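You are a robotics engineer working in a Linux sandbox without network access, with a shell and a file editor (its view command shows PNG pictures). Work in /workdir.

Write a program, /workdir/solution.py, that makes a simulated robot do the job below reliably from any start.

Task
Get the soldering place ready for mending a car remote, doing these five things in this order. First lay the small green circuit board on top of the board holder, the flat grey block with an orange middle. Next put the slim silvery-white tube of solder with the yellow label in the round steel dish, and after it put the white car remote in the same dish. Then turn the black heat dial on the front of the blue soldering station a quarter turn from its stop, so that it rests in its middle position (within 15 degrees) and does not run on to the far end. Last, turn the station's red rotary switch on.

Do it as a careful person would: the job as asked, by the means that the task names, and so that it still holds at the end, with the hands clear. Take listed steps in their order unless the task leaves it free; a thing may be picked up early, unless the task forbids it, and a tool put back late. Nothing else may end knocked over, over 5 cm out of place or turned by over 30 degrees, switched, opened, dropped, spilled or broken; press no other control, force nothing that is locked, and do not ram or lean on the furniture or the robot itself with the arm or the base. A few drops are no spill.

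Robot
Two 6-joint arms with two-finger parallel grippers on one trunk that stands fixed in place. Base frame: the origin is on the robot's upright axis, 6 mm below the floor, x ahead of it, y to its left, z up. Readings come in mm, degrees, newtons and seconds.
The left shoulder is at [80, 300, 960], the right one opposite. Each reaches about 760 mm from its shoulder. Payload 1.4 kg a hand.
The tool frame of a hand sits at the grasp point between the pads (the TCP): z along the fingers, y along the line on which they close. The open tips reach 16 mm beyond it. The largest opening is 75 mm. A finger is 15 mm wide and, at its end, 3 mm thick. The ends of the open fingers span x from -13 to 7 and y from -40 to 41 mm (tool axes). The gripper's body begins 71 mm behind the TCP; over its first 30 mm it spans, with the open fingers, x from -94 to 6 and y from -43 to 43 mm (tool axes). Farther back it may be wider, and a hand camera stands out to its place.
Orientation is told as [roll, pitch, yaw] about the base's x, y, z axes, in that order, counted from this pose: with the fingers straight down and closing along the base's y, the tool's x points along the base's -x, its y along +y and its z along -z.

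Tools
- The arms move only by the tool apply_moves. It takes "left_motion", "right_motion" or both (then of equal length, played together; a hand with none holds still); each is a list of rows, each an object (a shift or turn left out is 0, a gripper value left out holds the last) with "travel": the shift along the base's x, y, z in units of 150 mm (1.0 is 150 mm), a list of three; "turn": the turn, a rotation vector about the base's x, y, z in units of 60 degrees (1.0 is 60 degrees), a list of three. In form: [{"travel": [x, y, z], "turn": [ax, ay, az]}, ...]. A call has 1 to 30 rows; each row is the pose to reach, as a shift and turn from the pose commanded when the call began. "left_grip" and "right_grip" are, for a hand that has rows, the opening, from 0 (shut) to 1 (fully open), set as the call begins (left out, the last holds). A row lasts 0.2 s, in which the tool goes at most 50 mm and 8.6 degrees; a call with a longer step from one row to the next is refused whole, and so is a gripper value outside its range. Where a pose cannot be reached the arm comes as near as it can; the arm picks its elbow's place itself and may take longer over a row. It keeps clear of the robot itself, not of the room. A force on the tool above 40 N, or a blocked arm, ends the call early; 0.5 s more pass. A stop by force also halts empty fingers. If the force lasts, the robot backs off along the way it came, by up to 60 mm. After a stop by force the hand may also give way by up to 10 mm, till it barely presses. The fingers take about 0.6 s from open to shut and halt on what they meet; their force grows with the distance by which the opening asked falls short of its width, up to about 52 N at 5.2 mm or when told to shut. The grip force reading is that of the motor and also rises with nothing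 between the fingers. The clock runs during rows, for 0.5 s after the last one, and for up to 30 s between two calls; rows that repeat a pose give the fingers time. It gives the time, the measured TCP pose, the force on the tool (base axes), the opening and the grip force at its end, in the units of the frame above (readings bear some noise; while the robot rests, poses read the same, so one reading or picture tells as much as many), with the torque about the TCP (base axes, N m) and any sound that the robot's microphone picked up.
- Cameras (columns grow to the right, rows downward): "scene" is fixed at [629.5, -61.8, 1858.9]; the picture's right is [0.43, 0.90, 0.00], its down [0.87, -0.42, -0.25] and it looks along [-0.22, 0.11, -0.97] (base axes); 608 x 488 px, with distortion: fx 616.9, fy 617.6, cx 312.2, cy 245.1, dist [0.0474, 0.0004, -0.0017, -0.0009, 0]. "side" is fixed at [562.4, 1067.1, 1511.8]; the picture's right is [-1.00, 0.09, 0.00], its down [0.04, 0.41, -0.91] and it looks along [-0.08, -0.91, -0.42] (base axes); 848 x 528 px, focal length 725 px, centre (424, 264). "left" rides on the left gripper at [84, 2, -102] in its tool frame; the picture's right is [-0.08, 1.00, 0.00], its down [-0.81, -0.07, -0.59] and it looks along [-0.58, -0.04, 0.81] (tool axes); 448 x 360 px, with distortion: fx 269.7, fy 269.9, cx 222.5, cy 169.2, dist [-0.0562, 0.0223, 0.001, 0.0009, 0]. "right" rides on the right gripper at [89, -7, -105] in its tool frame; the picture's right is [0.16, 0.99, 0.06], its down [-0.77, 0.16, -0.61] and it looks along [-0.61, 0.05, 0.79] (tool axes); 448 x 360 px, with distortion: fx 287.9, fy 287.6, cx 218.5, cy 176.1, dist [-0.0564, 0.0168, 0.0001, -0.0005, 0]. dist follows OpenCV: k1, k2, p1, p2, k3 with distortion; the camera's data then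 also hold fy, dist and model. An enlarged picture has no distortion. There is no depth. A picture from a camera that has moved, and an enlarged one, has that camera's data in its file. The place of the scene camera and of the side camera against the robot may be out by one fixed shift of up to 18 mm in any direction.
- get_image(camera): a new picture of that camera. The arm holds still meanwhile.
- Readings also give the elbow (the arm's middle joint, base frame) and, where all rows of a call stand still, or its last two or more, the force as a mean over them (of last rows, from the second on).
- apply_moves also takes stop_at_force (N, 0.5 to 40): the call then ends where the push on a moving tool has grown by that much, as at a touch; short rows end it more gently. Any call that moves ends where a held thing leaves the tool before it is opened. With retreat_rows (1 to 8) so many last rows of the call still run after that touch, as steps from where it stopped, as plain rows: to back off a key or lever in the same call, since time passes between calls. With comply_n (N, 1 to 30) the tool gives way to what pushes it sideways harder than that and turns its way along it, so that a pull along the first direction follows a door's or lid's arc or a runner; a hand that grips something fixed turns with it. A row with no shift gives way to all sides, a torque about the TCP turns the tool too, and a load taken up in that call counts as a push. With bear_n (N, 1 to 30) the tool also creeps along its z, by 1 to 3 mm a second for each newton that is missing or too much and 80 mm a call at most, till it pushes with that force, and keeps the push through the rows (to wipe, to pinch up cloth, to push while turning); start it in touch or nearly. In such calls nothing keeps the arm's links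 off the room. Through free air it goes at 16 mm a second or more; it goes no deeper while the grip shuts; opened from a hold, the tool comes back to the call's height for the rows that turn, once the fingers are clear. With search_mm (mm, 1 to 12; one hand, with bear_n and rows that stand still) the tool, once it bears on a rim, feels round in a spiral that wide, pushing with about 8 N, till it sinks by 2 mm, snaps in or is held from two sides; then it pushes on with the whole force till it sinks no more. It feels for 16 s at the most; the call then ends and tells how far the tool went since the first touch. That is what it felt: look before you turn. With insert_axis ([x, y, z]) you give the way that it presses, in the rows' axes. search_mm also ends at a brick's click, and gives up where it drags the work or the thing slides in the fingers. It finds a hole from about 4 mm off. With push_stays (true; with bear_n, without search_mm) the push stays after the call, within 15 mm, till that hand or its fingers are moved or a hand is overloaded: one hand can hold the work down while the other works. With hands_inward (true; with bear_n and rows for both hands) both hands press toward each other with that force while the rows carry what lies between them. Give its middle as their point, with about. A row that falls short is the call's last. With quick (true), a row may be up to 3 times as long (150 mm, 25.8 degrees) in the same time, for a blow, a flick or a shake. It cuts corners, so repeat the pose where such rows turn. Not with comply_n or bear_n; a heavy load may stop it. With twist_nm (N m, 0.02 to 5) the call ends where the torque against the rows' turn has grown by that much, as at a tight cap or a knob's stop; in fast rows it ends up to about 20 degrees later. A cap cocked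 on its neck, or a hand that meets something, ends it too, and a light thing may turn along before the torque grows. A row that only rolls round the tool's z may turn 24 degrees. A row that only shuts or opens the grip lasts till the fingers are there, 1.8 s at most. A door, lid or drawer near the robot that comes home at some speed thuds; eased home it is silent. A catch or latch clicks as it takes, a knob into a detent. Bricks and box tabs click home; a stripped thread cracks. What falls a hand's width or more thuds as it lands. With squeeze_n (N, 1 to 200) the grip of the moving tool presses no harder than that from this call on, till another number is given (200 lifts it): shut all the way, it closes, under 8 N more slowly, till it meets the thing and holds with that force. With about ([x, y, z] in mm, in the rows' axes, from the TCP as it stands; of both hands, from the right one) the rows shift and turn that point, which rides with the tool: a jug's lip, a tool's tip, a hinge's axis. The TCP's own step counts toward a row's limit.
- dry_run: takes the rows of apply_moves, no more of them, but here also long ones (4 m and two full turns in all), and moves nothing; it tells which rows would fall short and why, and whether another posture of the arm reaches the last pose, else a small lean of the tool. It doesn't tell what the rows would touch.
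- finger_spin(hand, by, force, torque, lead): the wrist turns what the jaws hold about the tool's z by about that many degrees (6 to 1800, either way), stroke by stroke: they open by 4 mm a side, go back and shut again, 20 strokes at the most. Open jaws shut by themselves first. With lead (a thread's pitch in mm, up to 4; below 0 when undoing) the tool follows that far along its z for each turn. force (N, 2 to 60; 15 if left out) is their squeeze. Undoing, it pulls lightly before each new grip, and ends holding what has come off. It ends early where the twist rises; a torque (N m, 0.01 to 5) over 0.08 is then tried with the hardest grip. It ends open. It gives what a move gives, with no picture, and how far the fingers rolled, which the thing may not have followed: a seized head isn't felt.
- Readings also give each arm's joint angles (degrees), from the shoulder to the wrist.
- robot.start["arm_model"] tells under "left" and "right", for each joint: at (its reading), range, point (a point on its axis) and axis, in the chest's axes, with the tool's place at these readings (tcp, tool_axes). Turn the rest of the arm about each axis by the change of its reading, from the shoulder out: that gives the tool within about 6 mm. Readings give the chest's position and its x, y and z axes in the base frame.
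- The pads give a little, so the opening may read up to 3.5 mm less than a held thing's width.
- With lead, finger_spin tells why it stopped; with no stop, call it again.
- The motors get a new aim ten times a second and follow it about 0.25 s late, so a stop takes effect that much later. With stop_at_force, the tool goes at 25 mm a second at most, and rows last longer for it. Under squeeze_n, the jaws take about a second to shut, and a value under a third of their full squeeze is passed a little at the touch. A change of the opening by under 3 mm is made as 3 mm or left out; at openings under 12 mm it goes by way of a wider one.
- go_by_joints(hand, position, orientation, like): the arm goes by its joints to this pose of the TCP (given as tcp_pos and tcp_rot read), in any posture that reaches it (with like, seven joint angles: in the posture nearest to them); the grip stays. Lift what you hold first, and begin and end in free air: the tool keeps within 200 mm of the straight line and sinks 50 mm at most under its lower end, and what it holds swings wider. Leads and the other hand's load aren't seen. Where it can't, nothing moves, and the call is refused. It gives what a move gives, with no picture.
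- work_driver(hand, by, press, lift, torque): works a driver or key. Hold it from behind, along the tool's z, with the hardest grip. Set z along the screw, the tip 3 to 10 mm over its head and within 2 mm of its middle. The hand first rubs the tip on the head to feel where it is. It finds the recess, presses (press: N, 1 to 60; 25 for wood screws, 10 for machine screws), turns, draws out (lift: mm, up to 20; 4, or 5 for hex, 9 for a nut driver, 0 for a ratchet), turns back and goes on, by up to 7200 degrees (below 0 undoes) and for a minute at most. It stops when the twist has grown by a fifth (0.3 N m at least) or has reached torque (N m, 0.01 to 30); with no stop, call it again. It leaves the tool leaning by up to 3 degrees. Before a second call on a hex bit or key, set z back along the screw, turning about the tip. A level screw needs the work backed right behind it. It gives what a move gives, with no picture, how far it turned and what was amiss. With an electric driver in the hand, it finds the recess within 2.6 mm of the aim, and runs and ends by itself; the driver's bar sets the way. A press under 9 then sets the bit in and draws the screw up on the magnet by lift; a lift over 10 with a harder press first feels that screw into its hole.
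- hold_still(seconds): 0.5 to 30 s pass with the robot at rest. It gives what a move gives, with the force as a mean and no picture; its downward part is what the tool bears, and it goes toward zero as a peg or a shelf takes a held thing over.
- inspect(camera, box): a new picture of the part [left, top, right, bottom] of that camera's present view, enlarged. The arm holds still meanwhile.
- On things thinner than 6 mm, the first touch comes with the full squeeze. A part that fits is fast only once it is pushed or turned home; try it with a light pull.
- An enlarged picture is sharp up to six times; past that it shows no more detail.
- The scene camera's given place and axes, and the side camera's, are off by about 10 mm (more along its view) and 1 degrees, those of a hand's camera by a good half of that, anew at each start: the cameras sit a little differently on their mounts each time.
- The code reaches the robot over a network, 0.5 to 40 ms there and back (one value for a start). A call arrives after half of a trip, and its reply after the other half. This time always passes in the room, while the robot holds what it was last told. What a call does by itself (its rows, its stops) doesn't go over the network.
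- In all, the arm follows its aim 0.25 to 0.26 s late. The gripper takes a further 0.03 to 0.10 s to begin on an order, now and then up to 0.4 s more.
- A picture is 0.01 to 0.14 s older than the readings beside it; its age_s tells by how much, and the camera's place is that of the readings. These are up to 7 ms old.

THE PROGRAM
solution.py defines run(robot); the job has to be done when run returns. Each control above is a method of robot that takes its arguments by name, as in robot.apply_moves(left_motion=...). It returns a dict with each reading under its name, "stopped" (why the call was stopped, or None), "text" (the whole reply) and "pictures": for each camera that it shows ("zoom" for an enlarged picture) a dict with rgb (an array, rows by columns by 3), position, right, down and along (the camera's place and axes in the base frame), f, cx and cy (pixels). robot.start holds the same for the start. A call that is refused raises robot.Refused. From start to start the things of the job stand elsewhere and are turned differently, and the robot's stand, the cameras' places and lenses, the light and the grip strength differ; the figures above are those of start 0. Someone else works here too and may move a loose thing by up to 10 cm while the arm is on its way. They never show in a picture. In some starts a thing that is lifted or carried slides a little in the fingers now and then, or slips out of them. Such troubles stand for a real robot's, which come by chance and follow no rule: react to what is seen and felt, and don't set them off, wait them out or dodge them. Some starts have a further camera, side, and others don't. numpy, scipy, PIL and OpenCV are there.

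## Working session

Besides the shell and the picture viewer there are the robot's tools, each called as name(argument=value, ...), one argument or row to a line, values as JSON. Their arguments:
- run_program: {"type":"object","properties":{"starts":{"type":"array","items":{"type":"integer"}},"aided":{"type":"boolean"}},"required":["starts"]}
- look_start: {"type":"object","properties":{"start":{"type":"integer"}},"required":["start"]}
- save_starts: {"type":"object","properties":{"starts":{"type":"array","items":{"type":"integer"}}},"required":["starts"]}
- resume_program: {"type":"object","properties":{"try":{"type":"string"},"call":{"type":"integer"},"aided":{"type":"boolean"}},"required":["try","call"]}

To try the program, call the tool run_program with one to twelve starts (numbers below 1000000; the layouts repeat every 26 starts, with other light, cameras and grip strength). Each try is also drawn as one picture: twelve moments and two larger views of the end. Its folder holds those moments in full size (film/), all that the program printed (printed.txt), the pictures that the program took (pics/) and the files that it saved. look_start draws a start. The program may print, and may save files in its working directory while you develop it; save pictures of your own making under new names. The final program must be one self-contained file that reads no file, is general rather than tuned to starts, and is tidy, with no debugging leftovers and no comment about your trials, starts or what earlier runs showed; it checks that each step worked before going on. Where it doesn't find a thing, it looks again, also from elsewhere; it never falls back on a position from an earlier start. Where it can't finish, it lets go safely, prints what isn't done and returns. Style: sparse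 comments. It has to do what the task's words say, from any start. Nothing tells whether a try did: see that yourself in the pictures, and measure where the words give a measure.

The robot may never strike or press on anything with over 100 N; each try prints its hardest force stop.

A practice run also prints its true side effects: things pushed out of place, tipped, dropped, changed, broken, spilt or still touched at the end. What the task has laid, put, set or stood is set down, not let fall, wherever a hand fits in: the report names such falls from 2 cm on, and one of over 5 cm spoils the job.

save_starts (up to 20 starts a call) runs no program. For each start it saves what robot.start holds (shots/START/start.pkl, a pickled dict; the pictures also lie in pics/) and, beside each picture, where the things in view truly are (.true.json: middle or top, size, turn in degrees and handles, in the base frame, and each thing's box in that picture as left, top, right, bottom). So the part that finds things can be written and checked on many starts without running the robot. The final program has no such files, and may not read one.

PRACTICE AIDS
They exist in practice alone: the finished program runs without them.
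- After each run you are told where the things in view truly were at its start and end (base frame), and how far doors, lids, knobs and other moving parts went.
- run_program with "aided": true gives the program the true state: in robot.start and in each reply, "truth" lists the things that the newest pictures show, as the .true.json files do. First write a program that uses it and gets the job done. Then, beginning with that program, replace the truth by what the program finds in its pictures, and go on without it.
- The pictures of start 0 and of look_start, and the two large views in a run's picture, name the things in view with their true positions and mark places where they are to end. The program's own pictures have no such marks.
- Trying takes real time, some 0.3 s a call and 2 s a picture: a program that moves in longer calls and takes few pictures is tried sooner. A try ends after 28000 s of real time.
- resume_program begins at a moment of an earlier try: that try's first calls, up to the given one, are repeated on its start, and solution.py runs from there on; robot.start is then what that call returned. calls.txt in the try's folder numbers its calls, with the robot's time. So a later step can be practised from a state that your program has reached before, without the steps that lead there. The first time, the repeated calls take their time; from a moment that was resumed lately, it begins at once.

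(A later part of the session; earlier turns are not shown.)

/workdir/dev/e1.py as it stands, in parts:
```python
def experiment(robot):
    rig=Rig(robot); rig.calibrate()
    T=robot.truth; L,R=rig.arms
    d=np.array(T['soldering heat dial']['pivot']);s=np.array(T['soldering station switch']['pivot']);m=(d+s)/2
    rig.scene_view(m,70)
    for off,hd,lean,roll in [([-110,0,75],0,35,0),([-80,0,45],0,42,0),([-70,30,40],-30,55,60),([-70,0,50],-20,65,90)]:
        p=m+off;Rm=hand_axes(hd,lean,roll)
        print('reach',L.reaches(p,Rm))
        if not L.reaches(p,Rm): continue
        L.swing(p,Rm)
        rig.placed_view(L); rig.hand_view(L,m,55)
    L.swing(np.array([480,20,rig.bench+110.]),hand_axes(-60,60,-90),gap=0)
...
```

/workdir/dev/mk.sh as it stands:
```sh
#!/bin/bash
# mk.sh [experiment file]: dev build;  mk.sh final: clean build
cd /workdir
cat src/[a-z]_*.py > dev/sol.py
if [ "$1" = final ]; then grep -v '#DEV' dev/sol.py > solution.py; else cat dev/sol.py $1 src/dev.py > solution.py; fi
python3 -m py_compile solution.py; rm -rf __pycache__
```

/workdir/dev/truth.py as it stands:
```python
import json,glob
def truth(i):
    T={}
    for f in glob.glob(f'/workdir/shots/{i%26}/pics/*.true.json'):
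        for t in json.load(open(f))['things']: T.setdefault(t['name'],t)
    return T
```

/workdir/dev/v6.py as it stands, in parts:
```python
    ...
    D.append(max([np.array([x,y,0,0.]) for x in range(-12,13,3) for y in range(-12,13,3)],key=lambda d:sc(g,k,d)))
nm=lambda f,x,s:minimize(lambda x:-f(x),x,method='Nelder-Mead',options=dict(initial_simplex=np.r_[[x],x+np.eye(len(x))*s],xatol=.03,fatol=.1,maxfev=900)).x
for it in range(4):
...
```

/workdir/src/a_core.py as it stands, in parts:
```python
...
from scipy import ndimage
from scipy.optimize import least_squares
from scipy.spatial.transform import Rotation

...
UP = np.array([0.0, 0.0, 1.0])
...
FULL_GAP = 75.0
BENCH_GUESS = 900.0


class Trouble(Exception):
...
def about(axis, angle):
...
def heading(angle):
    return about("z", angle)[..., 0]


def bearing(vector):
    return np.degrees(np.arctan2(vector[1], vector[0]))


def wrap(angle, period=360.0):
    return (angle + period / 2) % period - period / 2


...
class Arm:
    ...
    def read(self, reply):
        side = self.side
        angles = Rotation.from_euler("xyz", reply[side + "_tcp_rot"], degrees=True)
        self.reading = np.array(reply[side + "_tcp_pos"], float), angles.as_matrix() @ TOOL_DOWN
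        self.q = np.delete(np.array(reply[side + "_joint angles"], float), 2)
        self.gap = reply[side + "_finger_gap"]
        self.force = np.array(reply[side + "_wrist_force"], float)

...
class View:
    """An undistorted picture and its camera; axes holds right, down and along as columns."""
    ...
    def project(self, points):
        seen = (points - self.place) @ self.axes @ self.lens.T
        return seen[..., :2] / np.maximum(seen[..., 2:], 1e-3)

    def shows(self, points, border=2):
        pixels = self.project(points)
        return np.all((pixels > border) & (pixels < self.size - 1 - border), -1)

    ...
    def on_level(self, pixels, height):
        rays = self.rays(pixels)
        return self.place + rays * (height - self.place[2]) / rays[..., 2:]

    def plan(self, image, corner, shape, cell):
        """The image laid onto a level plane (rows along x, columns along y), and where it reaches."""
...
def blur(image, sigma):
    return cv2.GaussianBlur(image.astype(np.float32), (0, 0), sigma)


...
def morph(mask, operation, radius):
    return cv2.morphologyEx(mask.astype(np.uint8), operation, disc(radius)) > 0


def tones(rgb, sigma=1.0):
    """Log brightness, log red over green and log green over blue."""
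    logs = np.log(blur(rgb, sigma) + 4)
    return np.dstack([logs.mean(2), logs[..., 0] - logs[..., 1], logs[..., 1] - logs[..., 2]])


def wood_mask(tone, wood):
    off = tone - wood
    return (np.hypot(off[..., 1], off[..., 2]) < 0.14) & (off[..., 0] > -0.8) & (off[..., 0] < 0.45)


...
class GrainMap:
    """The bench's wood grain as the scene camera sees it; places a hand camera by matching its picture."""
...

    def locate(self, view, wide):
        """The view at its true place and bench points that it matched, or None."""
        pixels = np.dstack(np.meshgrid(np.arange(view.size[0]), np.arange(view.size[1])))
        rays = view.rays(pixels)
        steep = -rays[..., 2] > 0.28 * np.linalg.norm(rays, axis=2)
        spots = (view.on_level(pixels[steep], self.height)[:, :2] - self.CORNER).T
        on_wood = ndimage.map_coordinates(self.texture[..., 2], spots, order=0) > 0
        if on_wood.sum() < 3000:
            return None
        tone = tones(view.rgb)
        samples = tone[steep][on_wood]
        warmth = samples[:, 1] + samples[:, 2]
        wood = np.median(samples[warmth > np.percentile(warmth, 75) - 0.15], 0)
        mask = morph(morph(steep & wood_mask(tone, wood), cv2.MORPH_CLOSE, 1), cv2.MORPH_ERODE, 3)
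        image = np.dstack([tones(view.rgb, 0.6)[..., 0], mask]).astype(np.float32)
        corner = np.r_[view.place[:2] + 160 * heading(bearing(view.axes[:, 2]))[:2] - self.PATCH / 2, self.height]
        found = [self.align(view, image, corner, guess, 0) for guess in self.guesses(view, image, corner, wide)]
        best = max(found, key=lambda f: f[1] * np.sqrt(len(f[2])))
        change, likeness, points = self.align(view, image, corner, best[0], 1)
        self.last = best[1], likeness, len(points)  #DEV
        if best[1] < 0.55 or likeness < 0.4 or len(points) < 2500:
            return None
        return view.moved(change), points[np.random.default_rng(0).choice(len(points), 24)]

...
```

View /tmp/a.png

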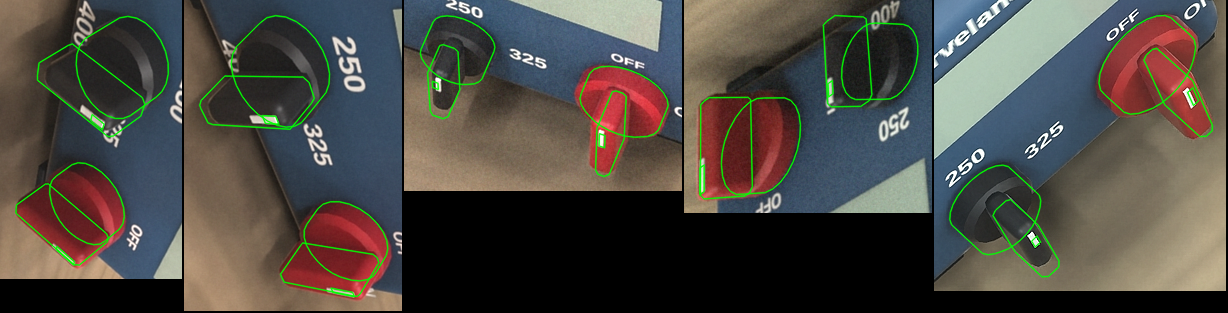

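```bash
cd /workdir; python3 - <<'E'
s=open('src/a_core.py').read()
s=s.replace("from scipy.optimize import least_squares\n","from scipy.optimize import least_squares, minimize\n")
old=s[s.index('    def locate(self, view, wide):'):s.index("        image = np.dstack([tones(view.rgb, 0.6)")]
new='''    def wood(self, view, tone):
        """The wood's tone in a view, and the pixels that show the bench top; None if too little of it shows."""
        pixels = np.dstack(np.meshgrid(np.arange(view.size[0]), np.arange(view.size[1])))
        rays = view.rays(pixels)
        steep = -rays[..., 2] > 0.28 * np.linalg.norm(rays, axis=2)
        spots = (view.on_level(pixels[steep], self.height)[:, :2] - self.CORNER).T
        samples = tone[steep][ndimage.map_coordinates(self.texture[..., 2], spots, order=0) > 0]
        if len(samples) < 3000:
            return None
        warmth = samples[:, 1] + samples[:, 2]
        wood = np.median(samples[warmth > np.percentile(warmth, 80) - 0.17], 0)
        return wood, morph(morph(steep & wood_mask(tone, wood), cv2.MORPH_CLOSE, 1), cv2.MORPH_ERODE, 3)

    def colours(self, view):
        """The view's tones with the colour cast taken out and the brightness told against the wood nearby."""
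        tone = tones(view.rgb)
        found = self.wood(view, tone)
        if found is None:
            return tone - [np.median(tone[..., 0]), 0, 0]
        wood, mask = found
        tone = tone - wood
        tone[..., 0] -= blur(tone[..., 0] * mask, 25) / (blur(mask, 25) + 0.01)
        return tone + WOOD_TINT * np.clip((wood[1] + wood[2]) / WOOD_TINT.sum(), 1, 2) ** 0.5

    def locate(self, view, wide):
        """The view at its true place and bench points that it matched, or None."""
        found = self.wood(view, tones(view.rgb))
        if found is None:
            return None
        mask = found[1]
'''
s=s.replace(old,new).replace("BENCH_GUESS = 900.0\n","BENCH_GUESS = 900.0\nWOOD_TINT = np.array([0.0, 0.145, 0.215])\n")
open('src/a_core.py','w').write(s)
E
cat > src/c_vision.py <<'E'
# ---------------------------------------------------------------- finding things

def ramp(*values):
    """Soft 'and' of conditions, each given as a signed margin: from -1 (no) to 1 (yes)."""
    return np.clip(np.minimum.reduce(values), -1, 1)


def is_green(tone):
    return ramp((-tone[..., 1] - 0.18) / 0.12, (tone[..., 2] - 0.05) / 0.08)


def is_orange(tone):
    return ramp((tone[..., 1] - 0.3) / 0.08, (tone[..., 2] - 0.27) / 0.1)


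def is_red(tone):
    return ramp((tone[..., 1] - 0.5) / 0.15, (tone[..., 1] - tone[..., 2] - 0.45) / 0.15)


def is_blue(tone):
    return ramp((-tone[..., 1] - tone[..., 2] - 0.25) / 0.1, (-tone[..., 2] - 0.03) / 0.05)


def is_grey(tone):
    return ramp((0.21 - np.abs(tone[..., 1] + tone[..., 2])) / 0.07, (0.25 - np.abs(tone[..., 1])) / 0.07)


def is_white(tone):
    grey = ramp(is_grey(tone), (tone[..., 0] + 0.4) / 0.15)
    return np.where(grey > 0, grey * np.clip(0.35 + 2 * tone[..., 0], 0.35, 1), grey)


def is_bright(tone):
    return ramp(is_grey(tone) + 0.5, (tone[..., 0] - 0.22) / 0.1)


class Evidence:
    """Per-pixel votes for a colour, summed quickly within outlines."""

    def __init__(self, votes):
        self.sums = np.cumsum(np.pad(votes, ((0, 0), (1, 1))), 1)

    def spans(self, pixels, rows):
        start = cv2.convexHull(pixels.astype(np.float32))[:, 0]
        edge = np.roll(start, 1, 0) - start
        share = (rows[:, None] - start[:, 1]) / (edge[:, 1] + 1e-6)
        crossing, hit = start[:, 0] + share * edge[:, 0], (share >= 0) & (share <= 1)
        return np.where(hit, crossing, 1e9).min(1), np.where(hit, crossing, -1e9).max(1)

    def total(self, rows, left, right):
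        ends = np.clip(np.array([left, np.maximum(left, right)]) + 0.5, 0, self.sums.shape[1] - 2)
        whole, part = ends.astype(int), ends % 1
        sums = self.sums[rows, whole] * (1 - part) + self.sums[rows, whole + 1] * part
        return float(np.sum(sums[1] - sums[0]))

    def within(self, first, second=None):
        """The votes in the convex hull of some pixels, or in the union of two such hulls."""
        heights = first[:, 1] if second is None else np.r_[first[:, 1], second[:, 1]]
        rows = np.arange(max(int(heights.min()), 0), min(int(heights.max()) + 1, len(self.sums)))
        one = self.spans(first, rows)
        if second is None:
            return self.total(rows, *one)
        two = self.spans(second, rows)
        both = np.maximum(one[0], two[0]), np.minimum(one[1], two[1])
        return self.total(rows, *one) + self.total(rows, *two) - self.total(rows, *both)


def hull_area(pixels):
    return cv2.contourArea(cv2.convexHull(pixels.astype(np.float32)))


def climb(score, start, steps):
    for scale in (1.0, 0.4):
        options = {"initial_simplex": np.r_[[start], start + scale * np.diag(steps)], "xatol": 0.05, "fatol": np.inf}
        start = minimize(lambda values: -score(values), start, method="Nelder-Mead", options=options).x
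    return start


class Thing:
    """A loose thing as an upright rounded box whose coloured part reaches from low to high above its foot."""

    def __init__(self, name, size, corner, low, high, colour, core=None):
        self.name, self.usual_size, self.corner, self.low, self.high = name, np.array(size, float), corner, low, high
        self.colour, self.core = colour, core or colour
        self.size, self.foot, self.yaw = self.usual_size, None, 0.0

    def outline(self, foot, yaw, size, margin=0.0):
        count = 9 if self.corner > 20 else 4
        arc = heading(np.linspace(0, 90, count) + np.arange(0, 360, 90)[:, None])
        radius = min(self.corner, size.min() / 2)
        ring = (np.sign(arc.mean(1, keepdims=True)) * np.r_[size / 2 - radius, 0] + (radius + margin) * arc).reshape(-1, 3)
        return foot + np.r_[ring + self.low * UP, ring + self.high * UP] @ about("z", yaw).T

    def candidates(self, view, tone, level):
        """Places and headings of patches that have this thing's colour and size."""
        corner = np.r_[GrainMap.CORNER, level + self.high]
        votes, inside = view.plan(self.core(tone).astype(np.float32), corner, GrainMap.SHAPE, 1.0)
        mask = morph(ndimage.binary_fill_holes(morph(inside & (votes > 0), cv2.MORPH_CLOSE, 3)), cv2.MORPH_OPEN, 3)
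        for contour in cv2.findContours(mask.astype(np.uint8), cv2.RETR_EXTERNAL, cv2.CHAIN_APPROX_NONE)[0]:
            middle, size, yaw = cv2.minAreaRect(contour[..., ::-1].copy())
            if np.all(np.abs(np.sort(size)[::-1] - self.usual_size) < 6 + 0.17 * self.usual_size):
                yield np.r_[corner[:2] + middle, level], yaw + 90 * (size[1] > size[0])

    def fit(self, view, tone, foot, yaw, sized, hidden=None):
        """Fits the silhouette near a guess; gives how well it stands out (up to 1), foot, heading and size."""
        votes = self.colour(tone)
        holes, _ = ndimage.label(votes <= 0)
        small = np.bincount(holes.ravel()) < 0.5 * hull_area(view.project(self.outline(foot, yaw, self.size)))
        votes = np.where((holes > 0) & small[holes] & ~morph(wood_mask(tone, WOOD_TINT), cv2.MORPH_OPEN, 4), 1, votes)
        shown = np.ones(votes.shape) if hidden is None else 1.0 - hidden
        evidence, agree, seen = Evidence(votes * shown), Evidence((votes > 0) * shown), Evidence(shown)

        def unpack(values):
            return foot + np.r_[values[:2], 0], yaw + values[2], np.abs(self.size + values[3:]) if sized else self.size

        best = unpack(climb(lambda values: evidence.within(view.project(self.outline(*unpack(values)))),
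                            np.zeros(3 + 2 * sized), [3, 3, 4] + [2, 2] * sized))
        inner, outer = view.project(self.outline(*best)), view.project(self.outline(*best, margin=7))
        if seen.within(inner) < 0.4 * hull_area(inner) or np.any(np.abs(best[2] / self.usual_size - 1) > 0.3):
            return (0.0,) + best
        around = (agree.within(outer) - agree.within(inner)) / (seen.within(outer) - seen.within(inner) + 1)
        return (agree.within(inner) / seen.within(inner) - 0.5 * around,) + best

    def adopt(self, fits):
        """Takes the best of some fits as where the thing is; False if none is good."""
        best = max(fits, key=lambda fit: fit[0], default=(0.0,))
        print('   fit', self.name, *[np.round(v, 2) for v in best])  #DEV
        if best[0] < 0.68:
            return False
        self.foot, self.yaw, self.size = best[1], self.yaw + wrap(best[2] - self.yaw, 180), best[3]
        return True


class Dish(Thing):
    def candidates(self, view, tone, level):
        corner, shape = np.r_[GrainMap.CORNER, level + self.high], tuple(n // 3 for n in GrainMap.SHAPE)
        steel = (is_grey(tone) > 0) * np.clip(2 * tone[..., 0] + 2, 0, 1)
        steel, inside = view.plan(blur(steel, 1.5), corner, shape, 3.0)
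        radius = 3 * np.hypot(*np.mgrid[-32:33, -32:33]) - self.usual_size[0] / 2
        middle, ring = radius < -4, (radius > 5) & (radius < 20)
        score = cv2.filter2D(np.where(inside, steel, 0.5), -1, middle / middle.sum() - ring / ring.sum())
        if score.max() > 0.45:
            yield np.r_[corner[:2] + 3 * np.array(np.unravel_index(score.argmax(), shape)), level], 0.0


def wire_ahead(view, tube):
    """How much clearer a thin line runs out of the tube's front end than out of its back end."""
    logs = np.log(blur(view.rgb, 0.6) + 4)
    along, across = np.meshgrid(np.arange(6, 30.0), np.arange(-5, 5.1, 0.25), indexing="ij")
    strengths = []
    for yaw in (tube.yaw, tube.yaw + 180):
        points = tube.foot + np.dstack([along + tube.size[0] / 2, across, 0 * along + tube.high / 2]) @ about("z", yaw).T
        pixels = view.project(points).astype(np.float32)
        profile = np.median(cv2.remap(logs, pixels, None, cv2.INTER_LINEAR), 0)
        ridge = profile[6:-6] - (profile[:-12] + profile[12:]) / 2
        strengths.append(np.max(np.abs(ridge.mean(1)) + 2 * (ridge[:, 2] - ridge[:, 0])
                                - np.abs(profile[:-12] - profile[12:]).max(1)))
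    print('   wire', np.round(strengths, 2))  #DEV
    return strengths[0] - strengths[1]


class Knob:
    """A disc with a fin and a white mark. Axes: x into the panel, y to the left, z up; angles run clockwise."""

    DISC, FRONT = 10.0, 28.0

    def __init__(self, name, aside, radius, colour):
        self.name, self.middle, self.colour = name, np.array([0.0, aside, 0.0]), colour
        self.radius, self.reach, self.half = radius, 0.92 * radius, 0.25 * radius
        self.angle = 0.0
        ring = about("x", np.arange(0.0, 360, 18))[..., 2]
        self.disc = np.concatenate([(radius - cut) * ring - [out, 0, 0]
                                    for out, cut in ((0, 0), (self.DISC - 1.5, 0), (self.DISC, 2))])
        self.fin = np.array([[-out, y * (self.half - cut), z * (self.reach - cut)] for y in (-1, 1) for z in (-1, 1)
                             for out, cut in ((self.DISC, 0.3), (self.FRONT - 1.3, 0.3), (self.FRONT, 1.3))])
        self.mark = np.array([[-self.FRONT - 0.3, y, z * radius] for y in (-1, 1) for z in (0.3, 0.86)])

    def match(self, view, evidence, origin, yaw, angle):
        """Votes for the knob's body and for its mark, in pixels."""
        frame = about("z", yaw)
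        disc_, fin, mark = (view.project(origin + (self.middle + part @ about("x", angle).T) @ frame.T)
                            for part in (self.disc, self.fin, self.mark))
        return evidence[self].within(disc_, fin), evidence["mark"].within(mark), hull_area(mark)


class Station:
    """The front panel; its origin lies on the dial's axis."""

    KNOB_HEIGHT = 30.0

    def __init__(self):
        self.dial = Knob("heat dial", 0.0, 13.0, is_grey)
        self.switch = Knob("red switch", -58.0, 16.0, is_red)
        self.knobs = [self.dial, self.switch]
        self.origin, self.yaw = None, 0.0

    def point(self, local):
        return self.origin + np.asarray(local, float) @ about("z", self.yaw).T

    def candidates(self, view, tone, level):
        """Red patches beside blue ones, likeliest first."""
        corner = np.r_[GrainMap.CORNER, level + self.KNOB_HEIGHT]
        votes, inside = view.plan(np.dstack([is_red(tone), is_blue(tone)]).astype(np.float32), corner, GrainMap.SHAPE, 1.0)
        score = blur(inside & (votes[..., 0] > 0), 10) * np.minimum(blur(inside & (votes[..., 1] > 0), 30), 0.05) / 0.05
        if score.max() > 0.35:
            yield score.max(), corner + np.r_[np.unravel_index(score.argmax(), score.shape), 0]

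    def evidence(self, view, hidden=None):
        tone = tones(view.rgb)
        warmth = tone[..., 1] + tone[..., 2]
        panel = np.median(tone[warmth < np.percentile(warmth, 3) + 0.25], 0)
        shown = 1.0 if hidden is None else 1.0 - hidden
        red = is_red(tone)
        white = ramp((tone[..., 0] - panel[0] - 0.45) / 0.2, (0.6 - tone[..., 1]) / 0.15)
        black = ramp((warmth - panel[1] - panel[2] - 0.3) / 0.1, (warmth + 0.4) / 0.1, (0.3 - warmth) / 0.1,
                     (panel[0] + 0.1 - tone[..., 0]) / 0.3)
        return {self.dial: Evidence(black * shown), self.switch: Evidence(red * shown), "mark": Evidence(white * shown)}

    def score(self, sights, origin, yaw):
        return sum(np.dot(knob.match(view, evidence, origin, yaw, angle), [1, 4, 0])
                   for view, evidence, angles in sights for knob, angle in zip(self.knobs, angles))

    def sight(self, view, hidden=None):
        return view, self.evidence(view, hidden), [knob.angle for knob in self.knobs]

    def place_by_switch(self, sight, switch):
        """First fit from one view, with the knobs taken to be at their usual height."""
        def unpack(values):
            return switch + np.r_[values[:2], 0] - about("z", values[2]) @ (self.switch.middle - [12, 0, 0]), values[2]

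        def score(values):
            return self.score([sight], *unpack(values))

        start = max(itertools.product([-5, 0, 5], [-5, 0, 5], range(-45, 46, 5)), key=score)
        self.origin, self.yaw = unpack(climb(score, np.array(start, float), [2, 2, 2]))

    def refine(self, sights):
        def score(values):
            return self.score(sights, self.origin + values[:3], self.yaw + values[3])

        start = max(map(np.array, itertools.product([-3.0, 0, 3], [-3, 0, 3], [-6, -3, 0, 3, 6], [0])), key=score)
        best = climb(score, start, [1.5] * 4)
        print('   station moved by', best.round(1))  #DEV
        self.origin, self.yaw = self.origin + best[:3], self.yaw + best[3]


E
cat >> src/c_vision.py <<'E'
def make_things():  #DEV
    return [Thing("circuit board", (44, 26), 5, 0, 1.8, is_green), Thing("board holder", (58, 40), 1, 18, 22, is_orange),  #DEV
            Thing("solder tube", (80, 16), 3, 1, 15, is_white, is_bright), Thing("car remote", (65, 34), 12, 2, 12, is_white, is_bright),  #DEV
            Dish("steel dish", (148, 148), 90, 44, 44, is_grey)]  #DEV
E
dev/mk.sh dev/e1.py; cat > dev/v7.py <<'E'
from replay import *
import json,sys
from truth import truth
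N=['remote circuit board','board holder','solder dispenser','car remote','steel parts dish']
for i in map(int,sys.argv[1:]):
    s=pickle.load(open(f'../shots/{i}/start.pkl','rb'));v=View(s['pictures']['scene']);T=truth(i);z=T['board holder']['foot_top_z'][0]
    mp=GrainMap([v],z);tone=mp.colours(v);o=f'{i} ';E=[]
    for th,n in zip(make_things(),N):
        fits=[th.fit(v,tone,*c,True) for c in th.candidates(v,tone,z)]
        fits.sort(key=lambda f:-f[0]);c=np.array(T[n]['centre'])-(17.5*heading(T[n]['yaw']) if 'disp' in n else 0)
        if not fits: o+='| NONE ';continue
        f=fits[0];e=(f[1]-c)[:2];E.append(e)
        o+=f"| {f[0]:.2f}{'*' if len(fits)>1 and fits[1][0]>.5 else ''} {np.linalg.norm(e-E[0]):.0f} {'' if 'dish' in n else int(wrap(f[2]-T[n]['yaw'],180))} {f[3][0]:.0f}x{f[3][1]:.0f} "
    st=Station();c=list(st.candidates(v,tone,z))
    if c:
        st.place_by_switch(st.sight(v),c[0][1]);d=T['soldering heat dial'];o+=f"| {c[0][0]:.2f} {((st.origin-d['pivot'])[:2]-np.mean(E,0)).round()} {st.yaw-bearing(d['axis']):.0f}"
    print(o)
E
cd dev; time python3 v7.py $(seq 0 35)
```

```text
0 | 0.98 0 1 43x25 | 0.97 1 0 58x40 | 0.96 1 0 80x16 | 0.98 5 0 69x35 | 0.96 5  164x156 | 0.50 [6. 2.] -1
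1 | 0.97 0 0 41x23 | 0.97 1 0 57x40 | 0.98 2 0 79x16 | NONE | 0.97 4  149x143 | 0.55 [-3.  1.] 1
2 | 0.93 0 -1 42x23 | 0.99 2 0 61x39 | 0.95 4 0 79x18 | 0.98 5 0 69x36 | 0.92 6  153x161 | 0.57 [-3.  2.] 8
3 | 0.96 0 -1 42x24 | 0.96 2 0 55x38 | 0.95 2 0 78x18 | 0.98 1 0 68x36 | 0.97 3  154x153 | 0.58 [-6.  1.] 6
4 | 0.95 0 -1 43x24 | 0.96 8 0 59x41 | 0.95 3 -1 84x18 | 0.96 6 0 71x40 | 0.97 10  159x158 | 0.50 [-3. -2.] 12
5 | 0.96 0 0 42x24 | 0.97 1 0 59x41 | 0.95 1 0 81x18 | 0.98 2 0 69x37 | 0.97 1  155x155 | 0.69 [-14.   3.] 16
6 | 0.96 0 0 42x23 | 0.96 3 0 53x39 | 0.97* 2 0 81x17 | 0.97 2 0 69x37 | 0.91 3  160x153 | 0.70 [-4.  1.] 8
7 | 0.97 0 0 43x25 | 0.97 2 0 56x41 | 0.96 3 0 80x17 | 0.97 4 0 68x37 | 0.96 7  150x158 | 0.66 [-0.  2.] 4
8 | 0.97 0 0 44x25 | 0.92 9 2 46x38 | 0.96 5 0 85x19 | 0.97 8 1 70x39 | 0.97 12  158x158 | 0.70 [-13.   6.] 18
9 | 0.97 0 0 44x26 | 0.97 6 0 58x40 | 0.96 3 0 81x17 | 0.86 5 -2 70x38 | 0.97 9  157x155 | 0.63 [6. 4.] 1
10 | 0.96 0 0 42x24 | 0.96 4 0 59x35 | NONE | 0.98 2 0 69x34 | 0.97 7  150x158 | 0.76 [-5.  4.] 9
11 | 0.96 0 0 41x24 | 0.97 6 1 50x38 | 0.96* 4 1 79x16 | 0.98 6 1 67x36 | 0.98 8  149x149 | 0.59 [-15.   2.] 8
12 | 0.96 0 0 42x23 | 0.96 1 -1 54x37 | 0.88 256 -18 85x14 | 0.90 4 0 71x37 | 0.96 3  154x152 | 0.56 [-65. -34.] 27
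13 | 0.98 0 -1 43x24 | 0.97 3 -1 56x40 | 0.95 2 0 82x17 | NONE | 0.96 7  149x156 | 0.54 [-20.  -2.] 23
14 | 0.97 0 0 42x24 | 0.97 1 0 59x36 | 0.95* 2 0 80x17 | 0.98 4 0 69x37 | 0.97 4  154x152 | 0.62 [-12.   1.] 14
15 | 0.98 0 0 43x24 | 0.98 1 0 51x39 | 0.98* 1 1 80x17 | 0.00 172 -81 148x418 | 0.96 0  152x153 | 0.64 [ 17. -31.] -0
16 | 0.96 0 0 41x24 | 0.98 1 0 52x39 | 0.47 0 0 78x15 | 0.00 198 83 233x483 | 0.97 3  148x152 | 0.53 [33. 27.] -3
17 | 0.96 0 1 42x24 | 0.97 3 0 56x41 | 0.96 1 0 80x19 | 0.96 2 0 67x39 | 0.97 1  153x157 | 0.63 [-24.   0.] 22
18 | 0.95 0 0 41x22 | 0.98 5 0 55x39 | 0.32 0 0 79x14 | 0.97 1 0 66x34 | 0.91 3  150x153 | 0.53 [2. 4.] 1
19 | 0.96 0 1 41x22 | 0.98 1 0 51x34 | 0.97 1 0 82x16 | 0.98 3 0 69x35 | 0.97 4  154x157 | 0.53 [-11.  -1.] 16
20 | 0.97 0 0 44x25 | 0.97 7 0 62x42 | 0.96 4 0 82x17 | 0.98 5 0 70x37 | 0.97 9  158x156 | 0.67 [-18.  -3.] 30
21 | 0.98 0 0 42x23 | 0.85 2 0 57x35 | 0.89 360 -45 85x16 | 0.98 0 0 68x33 | 0.97 1  149x142 | 0.67 [-68. -31.] 1
22 | 0.95 0 0 42x24 | 0.97 3 0 54x35 | 0.91* 279 -87 85x12 | 0.97 5 0 70x37 | 0.97 6  156x151 | 0.65 [-46. -22.] -2
23 | 0.96 0 0 43x24 | 0.96 5 -1 55x41 | 0.97 7 0 83x16 | 0.97 13 -1 70x37 | 0.97 15  156x152 | 0.66 [12. -2.] -1
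24 | 0.97 0 0 42x25 | 0.97 2 0 56x35 | 0.96 0 0 81x16 | 0.97 1 0 67x37 | 0.97 3  153x155 | 0.50 [ 1. -2.] -1
25 | 0.96 0 0 42x24 | 0.97 2 0 61x37 | 0.97 2 0 82x18 | 0.97 3 0 67x37 | 0.96 4  152x155 | 0.59 [0. 1.] 2
26 | 0.97 0 0 42x23 | 0.97 1 0 58x40 | NONE | 0.98 4 0 68x36 | 0.98 5  150x154 | 0.61 [ 7. -2.] -4
27 | 0.96 0 -1 44x25 | 0.97 3 0 58x40 | 0.96* 8 0 80x16 | NONE | 0.89 13  160x145 | 0.75 [8. 2.] 2
28 | 0.97 0 0 43x24 | 0.91 7 0 51x40 | 0.89 309 -22 85x15 | 0.97 4 0 67x36 | 0.97 6  151x156 | 0.75 [-59. -15.] 6
29 | 0.97 0 1 43x25 | 0.97 11 1 58x40 | 0.95 7 1 81x18 | 0.98 3 1 70x38 | 0.97 11  159x158 | 0.62 [-8.  6.] 13
30 | 0.94 0 0 41x22 | 0.97 4 0 58x41 | 0.97 2 0 81x17 | 0.91 4 0 69x37 | 0.97 5  157x157 | 0.58 [-2. -1.] 7
31 | 0.97 0 1 41x23 | 0.97 3 1 59x41 | 0.00 328 -77 86x22 | 0.97 2 1 66x34 | 0.97 3  152x150 | 0.70 [-55. -26.] 1
32 | 0.96 0 0 42x23 | 0.00 7 19 52x27 | 0.95* 2 0 82x18 | 0.97 3 0 69x36 | 0.96 5  156x154 | 0.58 [-7.  3.] 13
33 | 0.97 0 0 42x20 | 0.97 4 0 57x41 | NONE | 0.98 7 0 69x36 | 0.98 14  157x158 | 0.65 [2. 3.] 6
34 | 0.97 0 0 42x23 | 0.89 6 2 48x37 | 0.90 380 -69 88x20 | 0.98 4 1 70x37 | 0.97 9  155x157 | 0.67 [-87.  -8.] 19
35 | 0.97 0 0 43x25 | 0.97 3 0 58x40 | 0.94 2 0 82x17 | 0.87 2 -2 68x39 | 0.98 4  153x158 | 0.69 [-10.  -1.] 12
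real	0m27.605s
user	0m31.958s
sys	0m0.406s
```

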